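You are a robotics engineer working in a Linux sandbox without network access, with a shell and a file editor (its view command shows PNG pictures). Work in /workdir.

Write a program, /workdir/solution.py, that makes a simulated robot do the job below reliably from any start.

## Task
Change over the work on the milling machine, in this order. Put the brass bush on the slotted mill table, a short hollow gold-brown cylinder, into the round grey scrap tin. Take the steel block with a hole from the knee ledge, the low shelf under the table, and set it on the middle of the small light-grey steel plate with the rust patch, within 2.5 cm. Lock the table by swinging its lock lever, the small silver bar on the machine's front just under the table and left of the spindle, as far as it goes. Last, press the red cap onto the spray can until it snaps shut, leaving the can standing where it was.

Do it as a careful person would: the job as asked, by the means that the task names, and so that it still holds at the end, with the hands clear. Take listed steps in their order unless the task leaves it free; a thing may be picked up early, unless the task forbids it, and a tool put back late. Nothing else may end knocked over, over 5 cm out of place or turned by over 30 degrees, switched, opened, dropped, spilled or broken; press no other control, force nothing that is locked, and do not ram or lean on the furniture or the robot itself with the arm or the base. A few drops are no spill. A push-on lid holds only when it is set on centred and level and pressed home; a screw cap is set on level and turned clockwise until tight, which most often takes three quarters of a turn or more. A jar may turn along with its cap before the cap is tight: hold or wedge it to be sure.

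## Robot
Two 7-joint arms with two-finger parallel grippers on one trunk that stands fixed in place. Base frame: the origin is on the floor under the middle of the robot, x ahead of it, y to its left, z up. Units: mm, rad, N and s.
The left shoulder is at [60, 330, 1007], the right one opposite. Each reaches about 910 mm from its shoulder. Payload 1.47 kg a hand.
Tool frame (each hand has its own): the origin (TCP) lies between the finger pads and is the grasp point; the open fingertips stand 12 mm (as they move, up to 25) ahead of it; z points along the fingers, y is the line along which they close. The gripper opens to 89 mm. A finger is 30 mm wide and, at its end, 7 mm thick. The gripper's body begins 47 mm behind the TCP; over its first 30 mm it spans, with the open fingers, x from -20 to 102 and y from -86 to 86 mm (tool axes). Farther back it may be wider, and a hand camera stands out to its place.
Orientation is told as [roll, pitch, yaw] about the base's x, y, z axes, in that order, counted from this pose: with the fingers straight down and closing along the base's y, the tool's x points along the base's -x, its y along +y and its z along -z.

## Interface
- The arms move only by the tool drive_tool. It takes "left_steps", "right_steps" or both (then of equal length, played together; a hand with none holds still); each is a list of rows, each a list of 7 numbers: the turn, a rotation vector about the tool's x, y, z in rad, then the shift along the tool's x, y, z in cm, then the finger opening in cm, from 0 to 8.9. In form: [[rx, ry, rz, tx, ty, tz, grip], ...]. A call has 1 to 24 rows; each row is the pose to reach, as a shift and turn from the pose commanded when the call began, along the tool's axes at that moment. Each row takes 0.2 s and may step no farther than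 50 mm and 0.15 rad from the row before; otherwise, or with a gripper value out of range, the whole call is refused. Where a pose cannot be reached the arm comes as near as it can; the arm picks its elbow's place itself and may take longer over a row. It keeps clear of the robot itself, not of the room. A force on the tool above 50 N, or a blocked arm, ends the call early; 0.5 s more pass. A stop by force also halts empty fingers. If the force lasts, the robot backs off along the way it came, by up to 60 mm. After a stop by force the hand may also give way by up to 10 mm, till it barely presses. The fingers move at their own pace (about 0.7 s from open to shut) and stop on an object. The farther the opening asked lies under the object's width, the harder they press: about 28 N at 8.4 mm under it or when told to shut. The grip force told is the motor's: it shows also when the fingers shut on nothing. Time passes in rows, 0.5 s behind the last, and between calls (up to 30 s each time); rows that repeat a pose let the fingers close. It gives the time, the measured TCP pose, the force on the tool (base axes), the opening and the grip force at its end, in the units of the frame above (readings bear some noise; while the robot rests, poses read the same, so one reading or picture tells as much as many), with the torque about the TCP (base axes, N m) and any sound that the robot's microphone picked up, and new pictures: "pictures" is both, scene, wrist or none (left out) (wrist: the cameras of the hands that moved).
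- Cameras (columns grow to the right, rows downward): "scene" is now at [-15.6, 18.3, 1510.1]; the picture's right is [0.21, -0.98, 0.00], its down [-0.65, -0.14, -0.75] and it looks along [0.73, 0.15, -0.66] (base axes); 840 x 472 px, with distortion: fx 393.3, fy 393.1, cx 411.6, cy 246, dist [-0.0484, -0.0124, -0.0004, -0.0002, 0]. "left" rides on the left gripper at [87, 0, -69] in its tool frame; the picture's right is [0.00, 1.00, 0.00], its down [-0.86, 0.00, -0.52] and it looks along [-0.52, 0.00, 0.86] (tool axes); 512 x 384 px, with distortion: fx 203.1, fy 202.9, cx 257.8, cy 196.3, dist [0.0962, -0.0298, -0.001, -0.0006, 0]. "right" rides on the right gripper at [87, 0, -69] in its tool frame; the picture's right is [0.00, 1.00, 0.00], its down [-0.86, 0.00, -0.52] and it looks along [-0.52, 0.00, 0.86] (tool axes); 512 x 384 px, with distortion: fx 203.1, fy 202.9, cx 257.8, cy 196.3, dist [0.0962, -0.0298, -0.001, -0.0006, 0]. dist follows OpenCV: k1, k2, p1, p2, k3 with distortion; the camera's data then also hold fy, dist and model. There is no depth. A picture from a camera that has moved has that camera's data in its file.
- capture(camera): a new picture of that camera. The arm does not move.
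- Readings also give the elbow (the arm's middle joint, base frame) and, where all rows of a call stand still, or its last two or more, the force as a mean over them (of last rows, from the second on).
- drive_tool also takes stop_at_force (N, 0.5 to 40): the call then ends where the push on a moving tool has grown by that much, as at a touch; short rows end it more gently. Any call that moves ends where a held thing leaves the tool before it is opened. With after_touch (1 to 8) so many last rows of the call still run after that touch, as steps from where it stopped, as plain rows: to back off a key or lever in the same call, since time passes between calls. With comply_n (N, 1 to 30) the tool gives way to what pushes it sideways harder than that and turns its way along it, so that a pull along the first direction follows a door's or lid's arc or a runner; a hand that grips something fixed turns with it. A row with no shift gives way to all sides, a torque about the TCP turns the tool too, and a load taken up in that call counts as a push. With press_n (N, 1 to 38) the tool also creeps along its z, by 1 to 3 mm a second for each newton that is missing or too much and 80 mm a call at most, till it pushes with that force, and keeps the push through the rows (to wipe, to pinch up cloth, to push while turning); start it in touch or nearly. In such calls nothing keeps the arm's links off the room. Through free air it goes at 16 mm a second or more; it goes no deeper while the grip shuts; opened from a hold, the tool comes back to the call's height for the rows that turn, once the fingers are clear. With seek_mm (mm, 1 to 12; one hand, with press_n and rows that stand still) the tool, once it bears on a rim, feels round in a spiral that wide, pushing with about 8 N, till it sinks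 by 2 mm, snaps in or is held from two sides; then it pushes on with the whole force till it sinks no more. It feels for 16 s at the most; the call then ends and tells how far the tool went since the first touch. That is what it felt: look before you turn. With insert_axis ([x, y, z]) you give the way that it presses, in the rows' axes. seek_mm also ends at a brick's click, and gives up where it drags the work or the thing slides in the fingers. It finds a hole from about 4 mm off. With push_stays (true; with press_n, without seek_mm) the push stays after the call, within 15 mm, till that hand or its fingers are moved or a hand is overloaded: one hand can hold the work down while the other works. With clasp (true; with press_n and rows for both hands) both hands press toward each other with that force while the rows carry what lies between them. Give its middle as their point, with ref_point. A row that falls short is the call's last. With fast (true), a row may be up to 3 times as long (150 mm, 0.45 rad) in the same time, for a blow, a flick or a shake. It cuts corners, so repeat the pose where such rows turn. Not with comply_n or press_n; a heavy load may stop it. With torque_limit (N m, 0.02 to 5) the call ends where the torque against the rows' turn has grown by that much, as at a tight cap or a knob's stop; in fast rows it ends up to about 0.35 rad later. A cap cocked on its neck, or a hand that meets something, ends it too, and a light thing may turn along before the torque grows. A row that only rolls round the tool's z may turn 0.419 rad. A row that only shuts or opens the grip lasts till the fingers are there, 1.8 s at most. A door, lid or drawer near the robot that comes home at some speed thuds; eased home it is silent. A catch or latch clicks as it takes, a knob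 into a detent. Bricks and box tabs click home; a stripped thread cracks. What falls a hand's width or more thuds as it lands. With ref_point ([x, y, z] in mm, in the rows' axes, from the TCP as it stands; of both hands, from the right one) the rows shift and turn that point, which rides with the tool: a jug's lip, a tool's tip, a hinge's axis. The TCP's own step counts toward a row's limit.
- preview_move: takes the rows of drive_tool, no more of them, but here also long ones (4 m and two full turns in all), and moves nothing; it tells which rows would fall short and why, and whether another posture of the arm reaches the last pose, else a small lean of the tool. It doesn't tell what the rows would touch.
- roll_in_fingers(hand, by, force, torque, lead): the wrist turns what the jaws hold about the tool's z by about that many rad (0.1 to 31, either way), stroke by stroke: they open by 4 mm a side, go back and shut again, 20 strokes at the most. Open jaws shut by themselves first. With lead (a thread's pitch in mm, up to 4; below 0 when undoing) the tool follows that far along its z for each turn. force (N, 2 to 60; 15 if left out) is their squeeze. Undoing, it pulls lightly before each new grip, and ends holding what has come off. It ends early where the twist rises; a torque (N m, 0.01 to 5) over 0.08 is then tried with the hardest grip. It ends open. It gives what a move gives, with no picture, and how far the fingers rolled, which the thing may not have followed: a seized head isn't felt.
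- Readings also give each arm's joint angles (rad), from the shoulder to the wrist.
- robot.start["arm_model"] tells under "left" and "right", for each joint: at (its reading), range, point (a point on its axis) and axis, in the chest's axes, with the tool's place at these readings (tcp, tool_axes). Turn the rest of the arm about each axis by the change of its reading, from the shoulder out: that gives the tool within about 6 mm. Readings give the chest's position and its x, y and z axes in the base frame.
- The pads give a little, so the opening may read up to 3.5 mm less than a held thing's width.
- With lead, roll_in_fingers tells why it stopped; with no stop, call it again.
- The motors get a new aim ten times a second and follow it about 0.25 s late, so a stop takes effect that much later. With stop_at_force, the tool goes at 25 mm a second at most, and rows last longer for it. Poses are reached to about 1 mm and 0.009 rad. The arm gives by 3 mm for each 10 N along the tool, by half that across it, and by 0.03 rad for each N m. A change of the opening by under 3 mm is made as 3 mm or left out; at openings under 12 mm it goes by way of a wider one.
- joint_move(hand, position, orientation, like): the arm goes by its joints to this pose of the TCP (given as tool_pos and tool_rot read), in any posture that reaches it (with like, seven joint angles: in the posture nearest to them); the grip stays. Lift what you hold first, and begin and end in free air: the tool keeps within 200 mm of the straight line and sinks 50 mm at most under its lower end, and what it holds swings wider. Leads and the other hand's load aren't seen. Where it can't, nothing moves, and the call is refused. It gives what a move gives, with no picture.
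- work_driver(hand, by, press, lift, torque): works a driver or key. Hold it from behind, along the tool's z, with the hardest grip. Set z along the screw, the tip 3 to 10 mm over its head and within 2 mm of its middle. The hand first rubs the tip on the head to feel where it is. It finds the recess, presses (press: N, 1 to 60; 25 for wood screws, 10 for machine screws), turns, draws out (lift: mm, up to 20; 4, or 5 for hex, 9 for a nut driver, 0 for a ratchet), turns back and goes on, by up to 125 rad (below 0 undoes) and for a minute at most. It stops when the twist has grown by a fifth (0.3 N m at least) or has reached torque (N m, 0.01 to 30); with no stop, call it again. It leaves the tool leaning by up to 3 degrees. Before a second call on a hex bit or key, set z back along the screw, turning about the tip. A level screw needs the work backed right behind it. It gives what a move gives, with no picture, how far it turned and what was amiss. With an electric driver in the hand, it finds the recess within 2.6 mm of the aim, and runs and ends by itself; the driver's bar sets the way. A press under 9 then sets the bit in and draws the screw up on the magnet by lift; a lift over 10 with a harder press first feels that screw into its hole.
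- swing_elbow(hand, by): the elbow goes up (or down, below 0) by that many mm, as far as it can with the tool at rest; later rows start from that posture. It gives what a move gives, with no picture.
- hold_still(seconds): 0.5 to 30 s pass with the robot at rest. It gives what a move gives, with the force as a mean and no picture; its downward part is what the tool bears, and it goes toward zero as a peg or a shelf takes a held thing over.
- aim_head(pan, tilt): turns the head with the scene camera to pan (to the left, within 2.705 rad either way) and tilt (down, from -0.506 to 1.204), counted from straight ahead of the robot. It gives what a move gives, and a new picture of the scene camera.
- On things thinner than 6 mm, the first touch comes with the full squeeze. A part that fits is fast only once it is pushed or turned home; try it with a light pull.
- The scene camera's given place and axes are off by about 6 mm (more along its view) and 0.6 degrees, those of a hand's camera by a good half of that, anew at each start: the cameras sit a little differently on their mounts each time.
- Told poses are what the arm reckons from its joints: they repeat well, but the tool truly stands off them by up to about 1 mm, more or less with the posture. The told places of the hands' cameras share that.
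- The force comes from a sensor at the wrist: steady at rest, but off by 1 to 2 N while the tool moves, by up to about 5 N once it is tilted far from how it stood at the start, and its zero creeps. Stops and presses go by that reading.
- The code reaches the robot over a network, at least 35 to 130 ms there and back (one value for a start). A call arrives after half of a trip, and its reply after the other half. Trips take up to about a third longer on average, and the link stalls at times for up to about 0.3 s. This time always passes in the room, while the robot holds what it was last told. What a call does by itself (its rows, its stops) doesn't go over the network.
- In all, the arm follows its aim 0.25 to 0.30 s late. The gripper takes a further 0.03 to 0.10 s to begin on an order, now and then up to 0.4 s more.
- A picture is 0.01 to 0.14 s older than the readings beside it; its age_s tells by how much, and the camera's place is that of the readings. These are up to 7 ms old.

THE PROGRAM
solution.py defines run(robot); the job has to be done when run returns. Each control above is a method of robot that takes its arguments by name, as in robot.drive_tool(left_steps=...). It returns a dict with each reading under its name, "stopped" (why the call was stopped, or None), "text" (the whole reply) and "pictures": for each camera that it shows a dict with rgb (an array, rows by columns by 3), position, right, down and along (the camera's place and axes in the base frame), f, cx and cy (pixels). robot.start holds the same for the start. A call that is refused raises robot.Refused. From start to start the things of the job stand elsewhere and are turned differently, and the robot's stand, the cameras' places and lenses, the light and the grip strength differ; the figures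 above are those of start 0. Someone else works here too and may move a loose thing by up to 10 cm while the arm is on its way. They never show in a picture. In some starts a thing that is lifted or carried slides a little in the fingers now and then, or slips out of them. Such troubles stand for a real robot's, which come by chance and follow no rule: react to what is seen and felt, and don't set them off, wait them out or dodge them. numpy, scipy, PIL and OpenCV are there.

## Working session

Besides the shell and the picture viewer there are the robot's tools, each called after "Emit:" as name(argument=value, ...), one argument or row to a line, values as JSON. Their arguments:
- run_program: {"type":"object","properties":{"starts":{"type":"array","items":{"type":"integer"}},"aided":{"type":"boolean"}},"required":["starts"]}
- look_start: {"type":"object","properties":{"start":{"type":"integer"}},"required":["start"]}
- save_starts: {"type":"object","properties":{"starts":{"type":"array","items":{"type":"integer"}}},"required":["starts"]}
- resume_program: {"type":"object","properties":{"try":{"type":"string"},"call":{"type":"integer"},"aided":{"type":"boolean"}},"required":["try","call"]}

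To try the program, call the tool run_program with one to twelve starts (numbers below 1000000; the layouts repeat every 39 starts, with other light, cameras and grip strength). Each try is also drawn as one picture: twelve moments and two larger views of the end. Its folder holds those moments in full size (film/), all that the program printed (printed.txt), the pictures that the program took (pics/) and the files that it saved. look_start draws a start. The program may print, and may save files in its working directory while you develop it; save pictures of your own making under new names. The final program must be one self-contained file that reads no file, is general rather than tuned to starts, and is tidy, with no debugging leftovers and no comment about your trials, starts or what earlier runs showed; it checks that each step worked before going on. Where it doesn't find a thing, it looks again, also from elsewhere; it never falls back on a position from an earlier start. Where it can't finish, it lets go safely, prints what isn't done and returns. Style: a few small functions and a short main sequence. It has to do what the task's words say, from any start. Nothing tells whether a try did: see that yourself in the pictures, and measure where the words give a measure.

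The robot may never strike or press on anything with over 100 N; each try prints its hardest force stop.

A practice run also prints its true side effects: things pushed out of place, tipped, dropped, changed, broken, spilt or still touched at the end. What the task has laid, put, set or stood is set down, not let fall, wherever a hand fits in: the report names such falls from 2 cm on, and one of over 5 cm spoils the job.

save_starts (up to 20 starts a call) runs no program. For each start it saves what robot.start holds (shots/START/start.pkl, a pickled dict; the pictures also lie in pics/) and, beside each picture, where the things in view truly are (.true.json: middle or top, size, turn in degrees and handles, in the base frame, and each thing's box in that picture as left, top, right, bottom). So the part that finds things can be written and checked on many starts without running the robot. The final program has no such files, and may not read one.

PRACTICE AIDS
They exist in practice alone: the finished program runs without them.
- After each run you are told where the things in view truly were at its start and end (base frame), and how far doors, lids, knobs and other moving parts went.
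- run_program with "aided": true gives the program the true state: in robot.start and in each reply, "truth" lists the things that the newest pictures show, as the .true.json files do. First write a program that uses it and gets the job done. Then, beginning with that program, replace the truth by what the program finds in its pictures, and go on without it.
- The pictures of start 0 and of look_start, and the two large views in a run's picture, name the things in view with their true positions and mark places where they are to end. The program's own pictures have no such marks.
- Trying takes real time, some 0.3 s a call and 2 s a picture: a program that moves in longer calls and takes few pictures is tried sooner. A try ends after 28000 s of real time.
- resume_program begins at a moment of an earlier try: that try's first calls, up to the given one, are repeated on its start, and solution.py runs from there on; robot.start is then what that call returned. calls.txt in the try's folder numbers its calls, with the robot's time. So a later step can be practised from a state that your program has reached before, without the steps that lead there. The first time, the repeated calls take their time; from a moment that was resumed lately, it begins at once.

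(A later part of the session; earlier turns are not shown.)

View /workdir/v/caps.png

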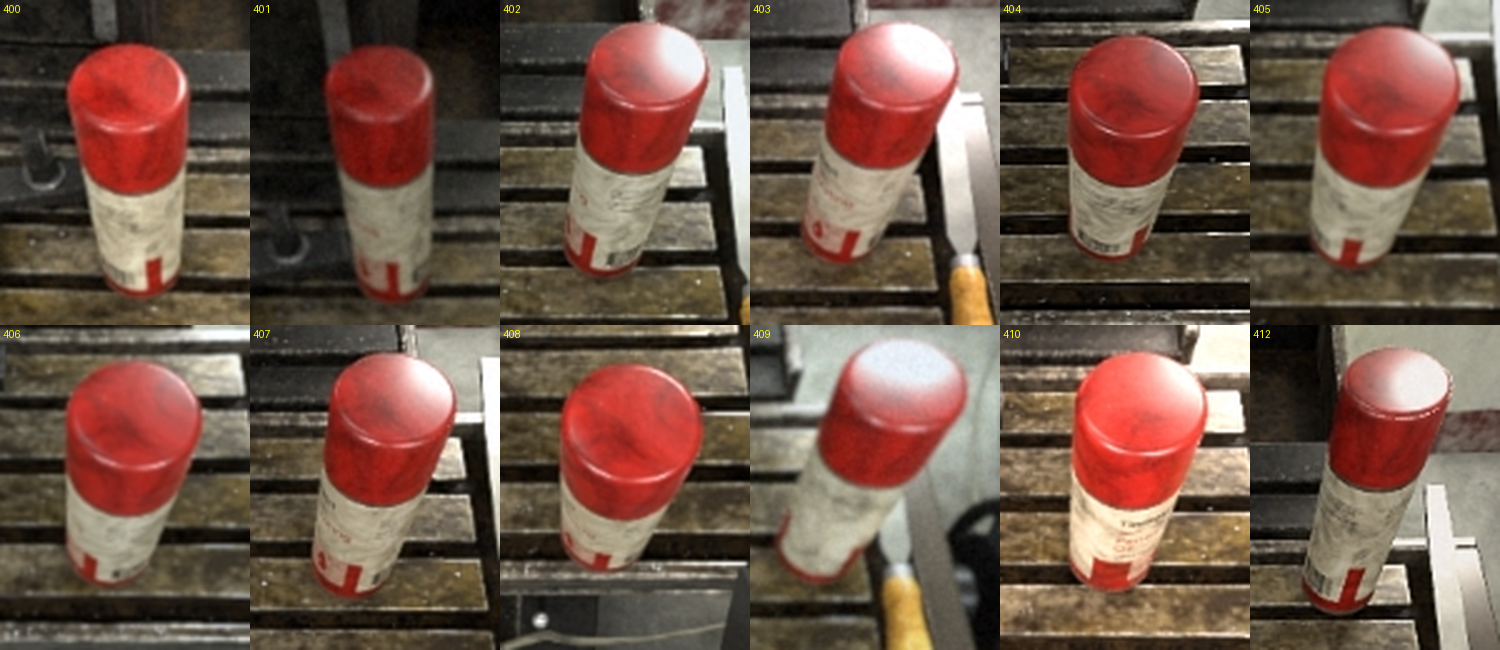

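View /workdir/v/a.png

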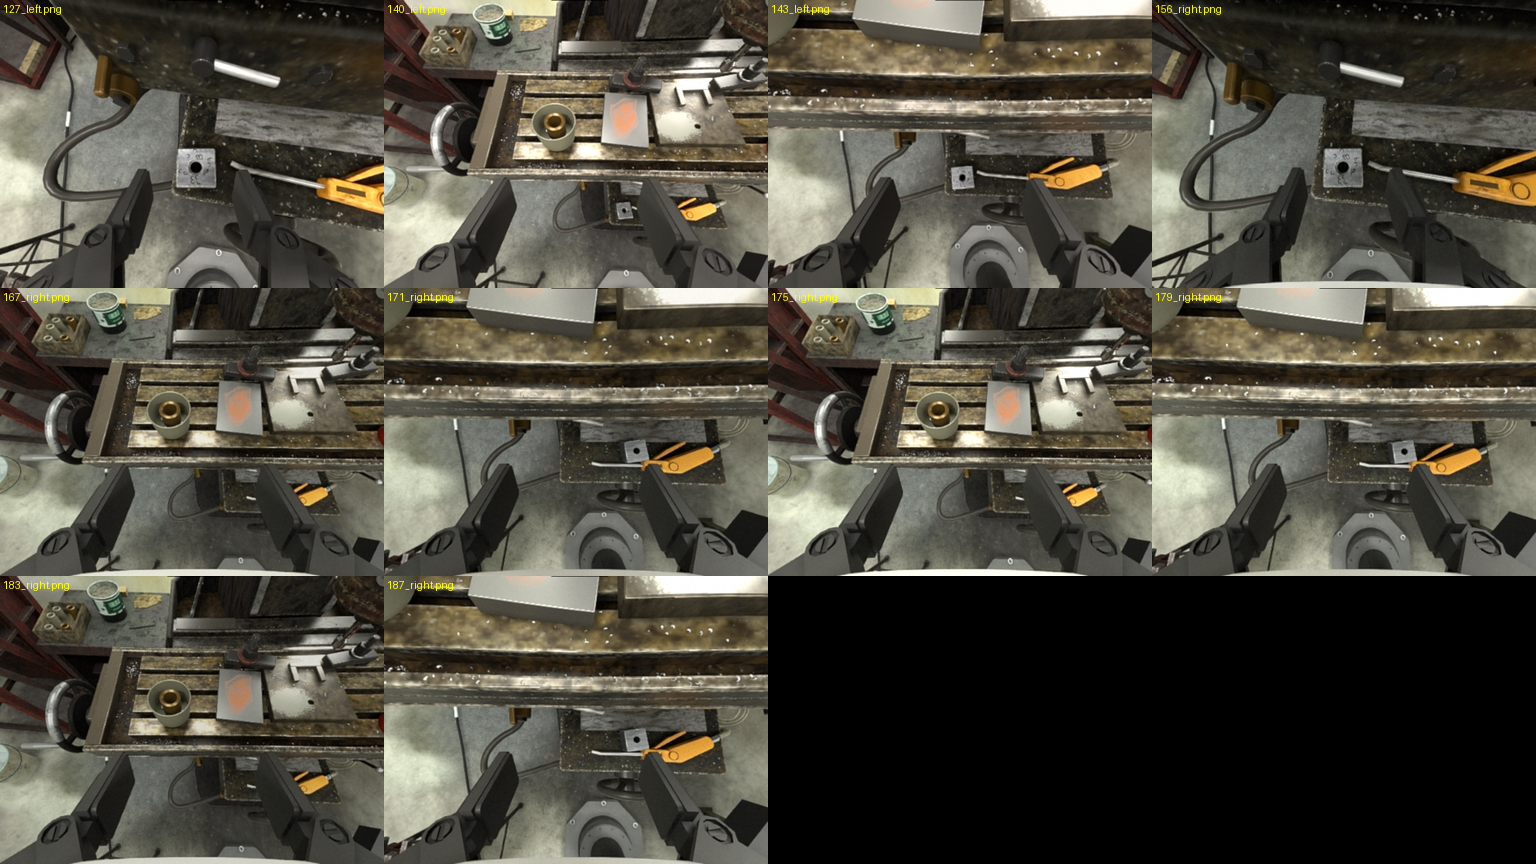

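Emit:
run_program(
  starts=[411,413,414,415,416,417,418,419,420],
)

```text
start 411: the program ran to its end; ended at 246 s after 144 calls; force stops 0; side effects: none; picture: runs/039_start411/film.png
truly, at the start (base frame, mm): blind bush middle [665.0, 252.0, 978.0], turned -90.0 degrees; scrap tin middle [645.0, 400.0, 970.0], turned -90.0 degrees; half-chamfered steel block middle [492.0, 165.0, 746.0], turned -76.0 degrees; steel plate middle [665.0, 252.0, 948.0], turned -90.0 degrees; table lock lever middle [570.0, 165.0, 815.0], turned to 0.0 degrees (shut 0.0, open 70.0); penetrating oil can middle [755.0, -186.0, 1021.0], turned -116.0 degrees; mains switch middle [558.0, -25.0, 1422.0], turned to 90.0 degrees (shut 0.0, open 90.0); quill lock lever middle [693.0, -98.0, 1332.0], turned to 0.0 degrees (shut 0.0, open 80.0); quill middle [725.0, 30.0, 1292.0], slid to -0.0 (shut 0.0, open 60.0); lid middle [605.0, -130.0, 963.0], turned -90.0 degrees; spindle middle [725.0, 30.0, 1168.0], turned to 0.0 degrees (shut 0.0, open 360.0)
truly, at the end (base frame, mm): blind bush middle [646.0, 401.0, 974.0], turned -75.0 degrees; scrap tin middle [644.0, 400.0, 970.0], turned -90.0 degrees; half-chamfered steel block middle [665.0, 252.0, 974.0], turned -97.0 degrees; steel plate middle [665.0, 252.0, 948.0], turned -90.0 degrees; table lock lever middle [570.0, 172.0, 806.0], turned to 70.0 degrees (shut 0.0, open 70.0); penetrating oil can middle [755.0, -188.0, 1021.0], turned -116.0 degrees; green tray middle [50.0, -920.0, 914.0], turned -89.0 degrees
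truly, parts that move: table lock lever turns from 0 (shut) to 70 (open) degrees: 0 at the start, 0 to 70 on the way, 70 at the end; mains switch turns from 0 (shut) to 90 (open) degrees: 90 at the start, 90 to 90 on the way, 90 at the end; quill lock lever turns from 0 (shut) to 80 (open) degrees: 0 at the start, 0 to 0 on the way, 0 at the end; quill slides from 0 (shut) to 60 (open) mm: -0 at the start, -0 to -0 on the way, -0 at the end; spindle turns from 0 (shut) to 360 (open) degrees: 0 at the start, 0 to 0 on the way, 0 at the end; saddle lock lever turns from 0 (shut) to 70 (open) degrees: 0 at the start, 0 to 0 on the way, 0 at the end; mill table slides from -60 (shut) to 60 (open) mm: 0 at the start, 0 to 0 on the way, 0 at the end; right table handwheel turns from 0 (shut) to 360 (open) degrees: 0 at the start, 0 to 0 on the way, 0 at the end
All done.

start 413: the program ran to its end; ended at 272 s after 151 calls; force stops 0; side effects: none; picture: runs/039_start413/film.png
truly, at the start (base frame, mm): blind bush middle [765.0, 227.0, 978.0], turned -90.0 degrees; scrap tin middle [745.0, 376.0, 970.0], turned -90.0 degrees; half-chamfered steel block middle [579.0, 167.0, 746.0], turned -174.0 degrees; steel plate middle [765.0, 227.0, 948.0], turned -90.0 degrees; table lock lever middle [670.0, 165.0, 815.0], turned to 0.0 degrees (shut 0.0, open 70.0); penetrating oil can middle [725.0, -228.0, 1021.0], turned -68.0 degrees; lid middle [705.0, -130.0, 963.0], turned -90.0 degrees; quill lock lever middle [793.0, -98.0, 1332.0], turned to 0.0 degrees (shut 0.0, open 80.0)
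truly, at the end (base frame, mm): blind bush middle [739.0, 375.0, 974.0], turned -72.0 degrees; scrap tin middle [741.0, 375.0, 970.0], turned -88.0 degrees; half-chamfered steel block middle [765.0, 228.0, 974.0], turned 172.0 degrees; steel plate middle [765.0, 227.0, 948.0], turned -90.0 degrees; table lock lever middle [670.0, 172.0, 806.0], turned to 70.0 degrees (shut 0.0, open 70.0); penetrating oil can middle [724.0, -228.0, 1021.0], turned -68.0 degrees; green tray middle [150.0, -920.0, 914.0], turned -89.0 degrees; plug gauge middle [-26.0, -849.0, 908.0], turned -75.0 degrees
truly, parts that move: table lock lever turns from 0 (shut) to 70 (open) degrees: 0 at the start, 0 to 70 on the way, 70 at the end; quill lock lever turns from 0 (shut) to 80 (open) degrees: 0 at the start, 0 to 0 on the way, 0 at the end; spindle turns from 0 (shut) to 360 (open) degrees: 0 at the start, 0 to 0 on the way, 0 at the end; quill slides from 0 (shut) to 60 (open) mm: -0 at the start, -0 to -0 on the way, -0 at the end; saddle lock lever turns from 0 (shut) to 70 (open) degrees: 0 at the start, 0 to 0 on the way, 0 at the end; mill table slides from -60 (shut) to 60 (open) mm: 0 at the start, 0 to 0 on the way, 0 at the end; right table handwheel turns from 0 (shut) to 360 (open) degrees: 0 at the start, 0 to 0 on the way, 0 at the end; left table handwheel turns from 0 (shut) to 360 (open) degrees: 0 at the start, 0 to 0 on the way, 0 at the end
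All done.

start 414: the program ran to its end; ended at 244 s after 143 calls; force stops 0; side effects: none; picture: runs/039_start414/film.png
truly, at the start (base frame, mm): blind bush middle [601.0, 256.0, 978.0], turned -90.0 degrees; scrap tin middle [621.0, 387.0, 970.0], turned -99.0 degrees; half-chamfered steel block middle [492.0, 215.0, 746.0], turned -76.0 degrees; steel plate middle [601.0, 256.0, 948.0], turned -90.0 degrees; table lock lever middle [570.0, 215.0, 815.0], turned to 0.0 degrees (shut 0.0, open 70.0); penetrating oil can middle [708.0, -178.0, 1021.0], turned 28.0 degrees; mains switch middle [558.0, 25.0, 1422.0], turned to 90.0 degrees (shut 0.0, open 90.0); speed dial middle [558.0, 25.0, 1475.0], turned to 0.0 degrees (shut -50.0, open 50.0); lid middle [605.0, -80.0, 963.0], turned -90.0 degrees; start button middle [561.0, 55.0, 1540.0], slid to -0.0 (shut 0.0, open 5.0); quill lock lever middle [693.0, -48.0, 1332.0], turned to 0.0 degrees (shut 0.0, open 80.0); stop button middle [561.0, -5.0, 1540.0], slid to -0.0 (shut 0.0, open 5.0); spindle middle [725.0, 80.0, 1168.0], turned to 0.0 degrees (shut 0.0, open 360.0); quill middle [725.0, 80.0, 1292.0], slid to -0.0 (shut 0.0, open 60.0)
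truly, at the end (base frame, mm): blind bush middle [618.0, 384.0, 974.0], turned -76.0 degrees; scrap tin middle [619.0, 385.0, 970.0], turned -99.0 degrees; half-chamfered steel block middle [673.0, 255.0, 974.0], turned -97.0 degrees; steel plate middle [675.0, 255.0, 948.0], turned -88.0 degrees; table lock lever middle [570.0, 222.0, 806.0], turned to 70.0 degrees (shut 0.0, open 70.0); penetrating oil can middle [710.0, -178.0, 1021.0], turned 28.0 degrees; green tray middle [50.0, -870.0, 914.0], turned -89.0 degrees; red tray middle [330.0, -870.0, 914.0], turned -91.0 degrees; plug gauge middle [-126.0, -799.0, 908.0], turned -75.0 degrees
truly, parts that move: table lock lever turns from 0 (shut) to 70 (open) degrees: 0 at the start, 0 to 70 on the way, 70 at the end; mains switch turns from 0 (shut) to 90 (open) degrees: 90 at the start, 90 to 90 on the way, 90 at the end; speed dial turns from -50 (shut) to 50 (open) degrees: 0 at the start, 0 to 0 on the way, 0 at the end; start button slides from 0 (shut) to 5 (open) mm: -0 at the start, -0 to -0 on the way, -0 at the end; quill lock lever turns from 0 (shut) to 80 (open) degrees: 0 at the start, 0 to 0 on the way, 0 at the end; stop button slides from 0 (shut) to 5 (open) mm: -0 at the start, -0 to -0 on the way, -0 at the end; spindle turns from 0 (shut) to 360 (open) degrees: 0 at the start, 0 to 0 on the way, 0 at the end; quill slides from 0 (shut) to 60 (open) mm: -0 at the start, -0 to -0 on the way, -0 at the end
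All done.

start 415: the program ran to its end; ended at 254 s after 144 calls; force stops 0; side effects: none; picture: runs/039_start415/film.png
truly, at the start (base frame, mm): blind bush middle [665.0, 178.0, 978.0], turned -90.0 degrees; scrap tin middle [621.0, 301.0, 970.0], turned 173.0 degrees; half-chamfered steel block middle [503.0, 177.0, 746.0], turned 12.0 degrees; steel plate middle [665.0, 178.0, 948.0], turned -90.0 degrees; table lock lever middle [570.0, 165.0, 815.0], turned to 0.0 degrees (shut 0.0, open 70.0); penetrating oil can middle [703.0, -215.0, 1021.0], turned 21.0 degrees; quill lock lever middle [693.0, -98.0, 1332.0], turned to 0.0 degrees (shut 0.0, open 80.0); quill middle [725.0, 30.0, 1292.0], slid to -0.0 (shut 0.0, open 60.0); spindle middle [725.0, 30.0, 1168.0], turned to 0.0 degrees (shut 0.0, open 360.0); steel slug middle [640.0, 299.0, 948.0], turned 173.0 degrees; lid middle [605.0, -130.0, 963.0], turned -90.0 degrees
truly, at the end (base frame, mm): blind bush middle [615.0, 299.0, 974.0], turned -80.0 degrees; scrap tin middle [618.0, 299.0, 970.0], turned 172.0 degrees; half-chamfered steel block middle [664.0, 175.0, 974.0], turned 15.0 degrees; steel plate middle [665.0, 178.0, 948.0], turned -90.0 degrees; table lock lever middle [570.0, 172.0, 806.0], turned to 70.0 degrees (shut 0.0, open 70.0); penetrating oil can middle [704.0, -215.0, 1021.0], turned 21.0 degrees; green tray middle [50.0, -920.0, 914.0], turned -89.0 degrees
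truly, parts that move: table lock lever turns from 0 (shut) to 70 (open) degrees: 0 at the start, 0 to 70 on the way, 70 at the end; quill lock lever turns from 0 (shut) to 80 (open) degrees: 0 at the start, 0 to 0 on the way, 0 at the end; quill slides from 0 (shut) to 60 (open) mm: -0 at the start, -0 to -0 on the way, -0 at the end; spindle turns from 0 (shut) to 360 (open) degrees: 0 at the start, 0 to 0 on the way, 0 at the end; left table handwheel turns from 0 (shut) to 360 (open) degrees: 0 at the start, 0 to 0 on the way, 0 at the end; saddle lock lever turns from 0 (shut) to 70 (open) degrees: 0 at the start, 0 to 0 on the way, 0 at the end; mill table slides from -60 (shut) to 60 (open) mm: 0 at the start, 0 to 0 on the way, 0 at the end; right table handwheel turns from 0 (shut) to 360 (open) degrees: 0 at the start, 0 to 0 on the way, 0 at the end
All done.

start 416: the program ran to its end; ended at 240 s after 144 calls; force stops 0; side effects: none; picture: runs/039_start416/film.png
truly, at the start (base frame, mm): blind bush middle [665.0, 304.0, 978.0], turned -90.0 degrees; scrap tin middle [648.0, 414.0, 970.0], turned 92.0 degrees; half-chamfered steel block middle [492.0, 215.0, 746.0], turned -76.0 degrees; steel plate middle [665.0, 304.0, 948.0], turned -90.0 degrees; table lock lever middle [570.0, 215.0, 815.0], turned to 0.0 degrees (shut 0.0, open 70.0); penetrating oil can middle [646.0, -222.0, 1021.0], turned -69.0 degrees; quill lock lever middle [693.0, -48.0, 1332.0], turned to 0.0 degrees (shut 0.0, open 80.0); lid middle [605.0, -80.0, 963.0], turned -90.0 degrees; quill middle [725.0, 80.0, 1292.0], slid to -0.0 (shut 0.0, open 60.0); spindle middle [725.0, 80.0, 1168.0], turned to 0.0 degrees (shut 0.0, open 360.0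)
truly, at the end (base frame, mm): blind bush middle [645.0, 410.0, 974.0], turned -74.0 degrees; scrap tin middle [646.0, 411.0, 970.0], turned 92.0 degrees; half-chamfered steel block middle [665.0, 304.0, 974.0], turned -63.0 degrees; steel plate middle [665.0, 304.0, 948.0], turned -90.0 degrees; table lock lever middle [570.0, 222.0, 806.0], turned to 70.0 degrees (shut 0.0, open 70.0); penetrating oil can middle [644.0, -222.0, 1021.0], turned -68.0 degrees; raw steel block middle [285.0, -790.0, 922.0], turned -98.0 degrees; green tray middle [50.0, -870.0, 914.0], turned -89.0 degrees; red tray middle [330.0, -870.0, 914.0], turned -91.0 degrees; plug gauge middle [-126.0, -799.0, 908.0], turned -75.0 degrees
truly, parts that move: table lock lever turns from 0 (shut) to 70 (open) degrees: 0 at the start, 0 to 70 on the way, 70 at the end; quill lock lever turns from 0 (shut) to 80 (open) degrees: 0 at the start, 0 to 0 on the way, 0 at the end; quill slides from 0 (shut) to 60 (open) mm: -0 at the start, -0 to -0 on the way, -0 at the end; spindle turns from 0 (shut) to 360 (open) degrees: 0 at the start, 0 to 0 on the way, 0 at the end; saddle lock lever turns from 0 (shut) to 70 (open) degrees: 0 at the start, 0 to 0 on the way, 0 at the end; mill table slides from -60 (shut) to 60 (open) mm: 0 at the start, 0 to 0 on the way, 0 at the end; right table handwheel turns from 0 (shut) to 360 (open) degrees: 0 at the start, 0 to 0 on the way, 0 at the end; left table handwheel turns from 0 (shut) to 360 (open) degrees: 0 at the start, 0 to 0 on the way, 0 at the end
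All done.

start 417: the program ran to its end; ended at 294 s after 168 calls; force stops 0; side effects: none; picture: runs/039_start417/film.png
truly, at the start (base frame, mm): blind bush middle [665.0, 180.0, 978.0], turned -90.0 degrees; scrap tin middle [685.0, 345.0, 970.0], turned -160.0 degrees; half-chamfered steel block middle [523.0, 168.0, 747.0], turned 10.0 degrees; steel plate middle [665.0, 180.0, 948.0], turned -90.0 degrees; table lock lever middle [570.0, 165.0, 815.0], turned to 0.0 degrees (shut 0.0, open 70.0); penetrating oil can middle [772.0, -205.0, 1021.0], turned 47.0 degrees; lid middle [605.0, -130.0, 963.0], turned -90.0 degrees; quill lock lever middle [693.0, -98.0, 1332.0], turned to 0.0 degrees (shut 0.0, open 80.0); spindle middle [725.0, 30.0, 1168.0], turned to 0.0 degrees (shut 0.0, open 360.0); quill middle [725.0, 30.0, 1292.0], slid to -0.0 (shut 0.0, open 60.0)
truly, at the end (base frame, mm): blind bush middle [680.0, 344.0, 974.0], turned -75.0 degrees; scrap tin middle [680.0, 344.0, 970.0], turned -163.0 degrees; half-chamfered steel block middle [664.0, 179.0, 974.0], turned 11.0 degrees; steel plate middle [665.0, 180.0, 948.0], turned -90.0 degrees; table lock lever middle [570.0, 172.0, 806.0], turned to 70.0 degrees (shut 0.0, open 70.0); penetrating oil can middle [772.0, -205.0, 1021.0], turned 47.0 degrees; green tray middle [50.0, -920.0, 914.0], turned -89.0 degrees; red tray middle [330.0, -920.0, 914.0], turned -91.0 degrees
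truly, parts that move: table lock lever turns from 0 (shut) to 70 (open) degrees: 0 at the start, 0 to 70 on the way, 70 at the end; quill lock lever turns from 0 (shut) to 80 (open) degrees: 0 at the start, 0 to 0 on the way, 0 at the end; spindle turns from 0 (shut) to 360 (open) degrees: 0 at the start, 0 to 0 on the way, 0 at the end; quill slides from 0 (shut) to 60 (open) mm: -0 at the start, -0 to -0 on the way, -0 at the end; saddle lock lever turns from 0 (shut) to 70 (open) degrees: 0 at the start, 0 to 0 on the way, 0 at the end; mill table slides from -60 (shut) to 60 (open) mm: 0 at the start, 0 to 0 on the way, 0 at the end; right table handwheel turns from 0 (shut) to 360 (open) degrees: 0 at the start, 0 to 0 on the way, 0 at the end; left table handwheel turns from 0 (shut) to 360 (open) degrees: 0 at the start, 0 to 0 on the way, 0 at the end
scrap_bush: the fingers shut to 0 mm, not on the bush
All done.

start 418: the program ran to its end; ended at 264 s after 153 calls; force stops 0; side effects: none; picture: runs/039_start418/film.png
truly, at the start (base frame, mm): blind bush middle [665.0, 303.0, 978.0], turned -90.0 degrees; scrap tin middle [751.0, 433.0, 970.0], turned 20.0 degrees; half-chamfered steel block middle [492.0, 215.0, 746.0], turned -76.0 degrees; steel plate middle [665.0, 303.0, 948.0], turned -90.0 degrees; table lock lever middle [570.0, 215.0, 815.0], turned to 0.0 degrees (shut 0.0, open 70.0); penetrating oil can middle [587.0, -176.0, 1021.0], turned 140.0 degrees; mains switch middle [558.0, 25.0, 1422.0], turned to 90.0 degrees (shut 0.0, open 90.0); lid middle [605.0, -80.0, 963.0], turned -90.0 degrees; quill lock lever middle [693.0, -48.0, 1332.0], turned to 0.0 degrees (shut 0.0, open 80.0); spindle middle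 [725.0, 80.0, 1168.0], turned to 0.0 degrees (shut 0.0, open 360.0); quill middle [725.0, 80.0, 1292.0], slid to -0.0 (shut 0.0, open 60.0); saddle lock lever middle [563.0, -122.0, 805.0], turned to 0.0 degrees (shut 0.0, open 70.0); flat file middle [731.0, -326.0, 947.0], turned -94.0 degrees
truly, at the end (base frame, mm): blind bush middle [753.0, 437.0, 974.0], turned -78.0 degrees; scrap tin middle [751.0, 435.0, 970.0], turned 21.0 degrees; half-chamfered steel block middle [665.0, 303.0, 974.0], turned -93.0 degrees; steel plate middle [665.0, 303.0, 948.0], turned -90.0 degrees; table lock lever middle [570.0, 222.0, 806.0], turned to 70.0 degrees (shut 0.0, open 70.0); penetrating oil can middle [586.0, -175.0, 1021.0], turned 140.0 degrees; raw steel block middle [373.0, -790.0, 922.0], turned -89.0 degrees; green tray middle [50.0, -870.0, 914.0], turned -89.0 degrees; red tray middle [330.0, -870.0, 914.0], turned -91.0 degrees; raw steel block middle [373.0, -870.0, 922.0], turned -86.0 degrees; plug gauge middle [-126.0, -799.0, 908.0], turned -75.0 degrees; raw steel block middle [373.0, -950.0, 922.0], turned -83.0 degrees
truly, parts that move: table lock lever turns from 0 (shut) to 70 (open) degrees: 0 at the start, 0 to 70 on the way, 70 at the end; mains switch turns from 0 (shut) to 90 (open) degrees: 90 at the start, 90 to 90 on the way, 90 at the end; quill lock lever turns from 0 (shut) to 80 (open) degrees: 0 at the start, 0 to 0 on the way, 0 at the end; spindle turns from 0 (shut) to 360 (open) degrees: 0 at the start, 0 to 0 on the way, 0 at the end; quill slides from 0 (shut) to 60 (open) mm: -0 at the start, -0 to -0 on the way, -0 at the end; saddle lock lever turns from 0 (shut) to 70 (open) degrees: 0 at the start, 0 to 0 on the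 way, 0 at the end; mill table slides from -60 (shut) to 60 (open) mm: 0 at the start, 0 to 0 on the way, 0 at the end; right table handwheel turns from 0 (shut) to 360 (open) degrees: 0 at the start, 0 to 0 on the way, 0 at the end
All done.

start 419: the program ran to its end; ended at 239 s after 128 calls; force stops 0; side effects: block knee tipped; block knee was dropped, not set down; half-chamfered steel block was let fall 10 cm into its place; picture: runs/039_start419/film.png
truly, at the start (base frame, mm): blind bush middle [665.0, 245.0, 978.0], turned -90.0 degrees; scrap tin middle [645.0, 394.0, 970.0], turned -90.0 degrees; half-chamfered steel block middle [492.0, 165.0, 746.0], turned -76.0 degrees; steel plate middle [665.0, 245.0, 948.0], turned -90.0 degrees; table lock lever middle [570.0, 165.0, 815.0], turned to 0.0 degrees (shut 0.0, open 70.0); penetrating oil can middle [744.0, -265.0, 1021.0], turned -57.0 degrees; quill lock lever middle [693.0, -98.0, 1332.0], turned to 0.0 degrees (shut 0.0, open 80.0); quill middle [725.0, 30.0, 1292.0], slid to -0.0 (shut 0.0, open 60.0); lid middle [605.0, -130.0, 963.0], turned -90.0 degrees
truly, at the end (base frame, mm): blind bush middle [644.0, 395.0, 974.0], turned -75.0 degrees; scrap tin middle [643.0, 394.0, 970.0], turned -90.0 degrees; half-chamfered steel block middle [513.0, 86.0, 750.0], turned 0.0 degrees; steel plate middle [665.0, 245.0, 948.0], turned -90.0 degrees; table lock lever middle [570.0, 165.0, 815.0], turned to 0.0 degrees (shut 0.0, open 70.0); penetrating oil can middle [744.0, -265.0, 1021.0], turned -57.0 degrees; green tray middle [50.0, -920.0, 914.0], turned -89.0 degrees
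truly, parts that move: table lock lever turns from 0 (shut) to 70 (open) degrees: 0 at the start, 0 to 0 on the way, 0 at the end; quill lock lever turns from 0 (shut) to 80 (open) degrees: 0 at the start, 0 to 0 on the way, 0 at the end; quill slides from 0 (shut) to 60 (open) mm: -0 at the start, -0 to -0 on the way, -0 at the end; spindle turns from 0 (shut) to 360 (open) degrees: 0 at the start, 0 to 0 on the way, 0 at the end; saddle lock lever turns from 0 (shut) to 70 (open) degrees: 0 at the start, 0 to 0 on the way, 0 at the end; mill table slides from -60 (shut) to 60 (open) mm: 0 at the start, 0 to 0 on the way, 0 at the end; right table handwheel turns from 0 (shut) to 360 (open) degrees: 0 at the start, 0 to 0 on the way, 0 at the end; left table handwheel turns from 0 (shut) to 360 (open) degrees: 0 at the start, 0 to 0 on the way, 0 at the end
set_block: the left hand did not get through (stopped in row 10 (left hand): the held thing left the tool; the commanded pose is now the measured one)
set_block: did not find the block
set_block: did not find the block
set_block: did not find the block
set_block: did not find the block
Not done: block onto the plate; lock the table; cap onto the can

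start 420: the program ran to its end; ended at 244 s after 142 calls; force stops 0; side effects: none; picture: runs/039_start420/film.png
truly, at the start (base frame, mm): blind bush middle [665.0, 303.0, 978.0], turned -90.0 degrees; scrap tin middle [645.0, 452.0, 970.0], turned -90.0 degrees; half-chamfered steel block middle [492.0, 215.0, 746.0], turned -76.0 degrees; steel plate middle [665.0, 303.0, 948.0], turned -90.0 degrees; table lock lever middle [570.0, 215.0, 815.0], turned to 0.0 degrees (shut 0.0, open 70.0); penetrating oil can middle [679.0, -245.0, 1021.0], turned 29.0 degrees; mains switch middle [558.0, 25.0, 1422.0], turned to 90.0 degrees (shut 0.0, open 90.0); lid middle [605.0, -80.0, 963.0], turned -90.0 degrees; quill lock lever middle [693.0, -48.0, 1332.0], turned to 0.0 degrees (shut 0.0, open 80.0); spindle middle [725.0, 80.0, 1168.0], turned to 0.0 degrees (shut 0.0, open 360.0); quill middle [725.0, 80.0, 1292.0], slid to -0.0 (shut 0.0, open 60.0); saddle lock lever middle [563.0, -122.0, 805.0], turned to 0.0 degrees (shut 0.0, open 70.0)
truly, at the end (base frame, mm): blind bush middle [645.0, 456.0, 974.0], turned -75.0 degrees; scrap tin middle [644.0, 453.0, 970.0], turned -90.0 degrees; half-chamfered steel block middle [666.0, 303.0, 974.0], turned -93.0 degrees; steel plate middle [665.0, 303.0, 948.0], turned -90.0 degrees; table lock lever middle [570.0, 222.0, 806.0], turned to 70.0 degrees (shut 0.0, open 70.0); penetrating oil can middle [679.0, -245.0, 1021.0], turned 29.0 degrees; raw steel block middle [285.0, -790.0, 922.0], turned -98.0 degrees; green tray middle [50.0, -870.0, 914.0], turned -89.0 degrees; red tray middle [330.0, -870.0, 914.0], turned -91.0 degrees; plug gauge middle [-126.0, -799.0, 908.0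], turned -75.0 degrees
truly, parts that move: table lock lever turns from 0 (shut) to 70 (open) degrees: 0 at the start, 0 to 70 on the way, 70 at the end; mains switch turns from 0 (shut) to 90 (open) degrees: 90 at the start, 90 to 90 on the way, 90 at the end; quill lock lever turns from 0 (shut) to 80 (open) degrees: 0 at the start, 0 to 0 on the way, 0 at the end; spindle turns from 0 (shut) to 360 (open) degrees: 0 at the start, 0 to 0 on the way, 0 at the end; quill slides from 0 (shut) to 60 (open) mm: -0 at the start, -0 to -0 on the way, -0 at the end; saddle lock lever turns from 0 (shut) to 70 (open) degrees: 0 at the start, 0 to 0 on the way, 0 at the end; mill table slides from -60 (shut) to 60 (open) mm: 0 at the start, 0 to 0 on the way, 0 at the end; right table handwheel turns from 0 (shut) to 360 (open) degrees: 0 at the start, 0 to 0 on the way, 0 at the end
All done.
```

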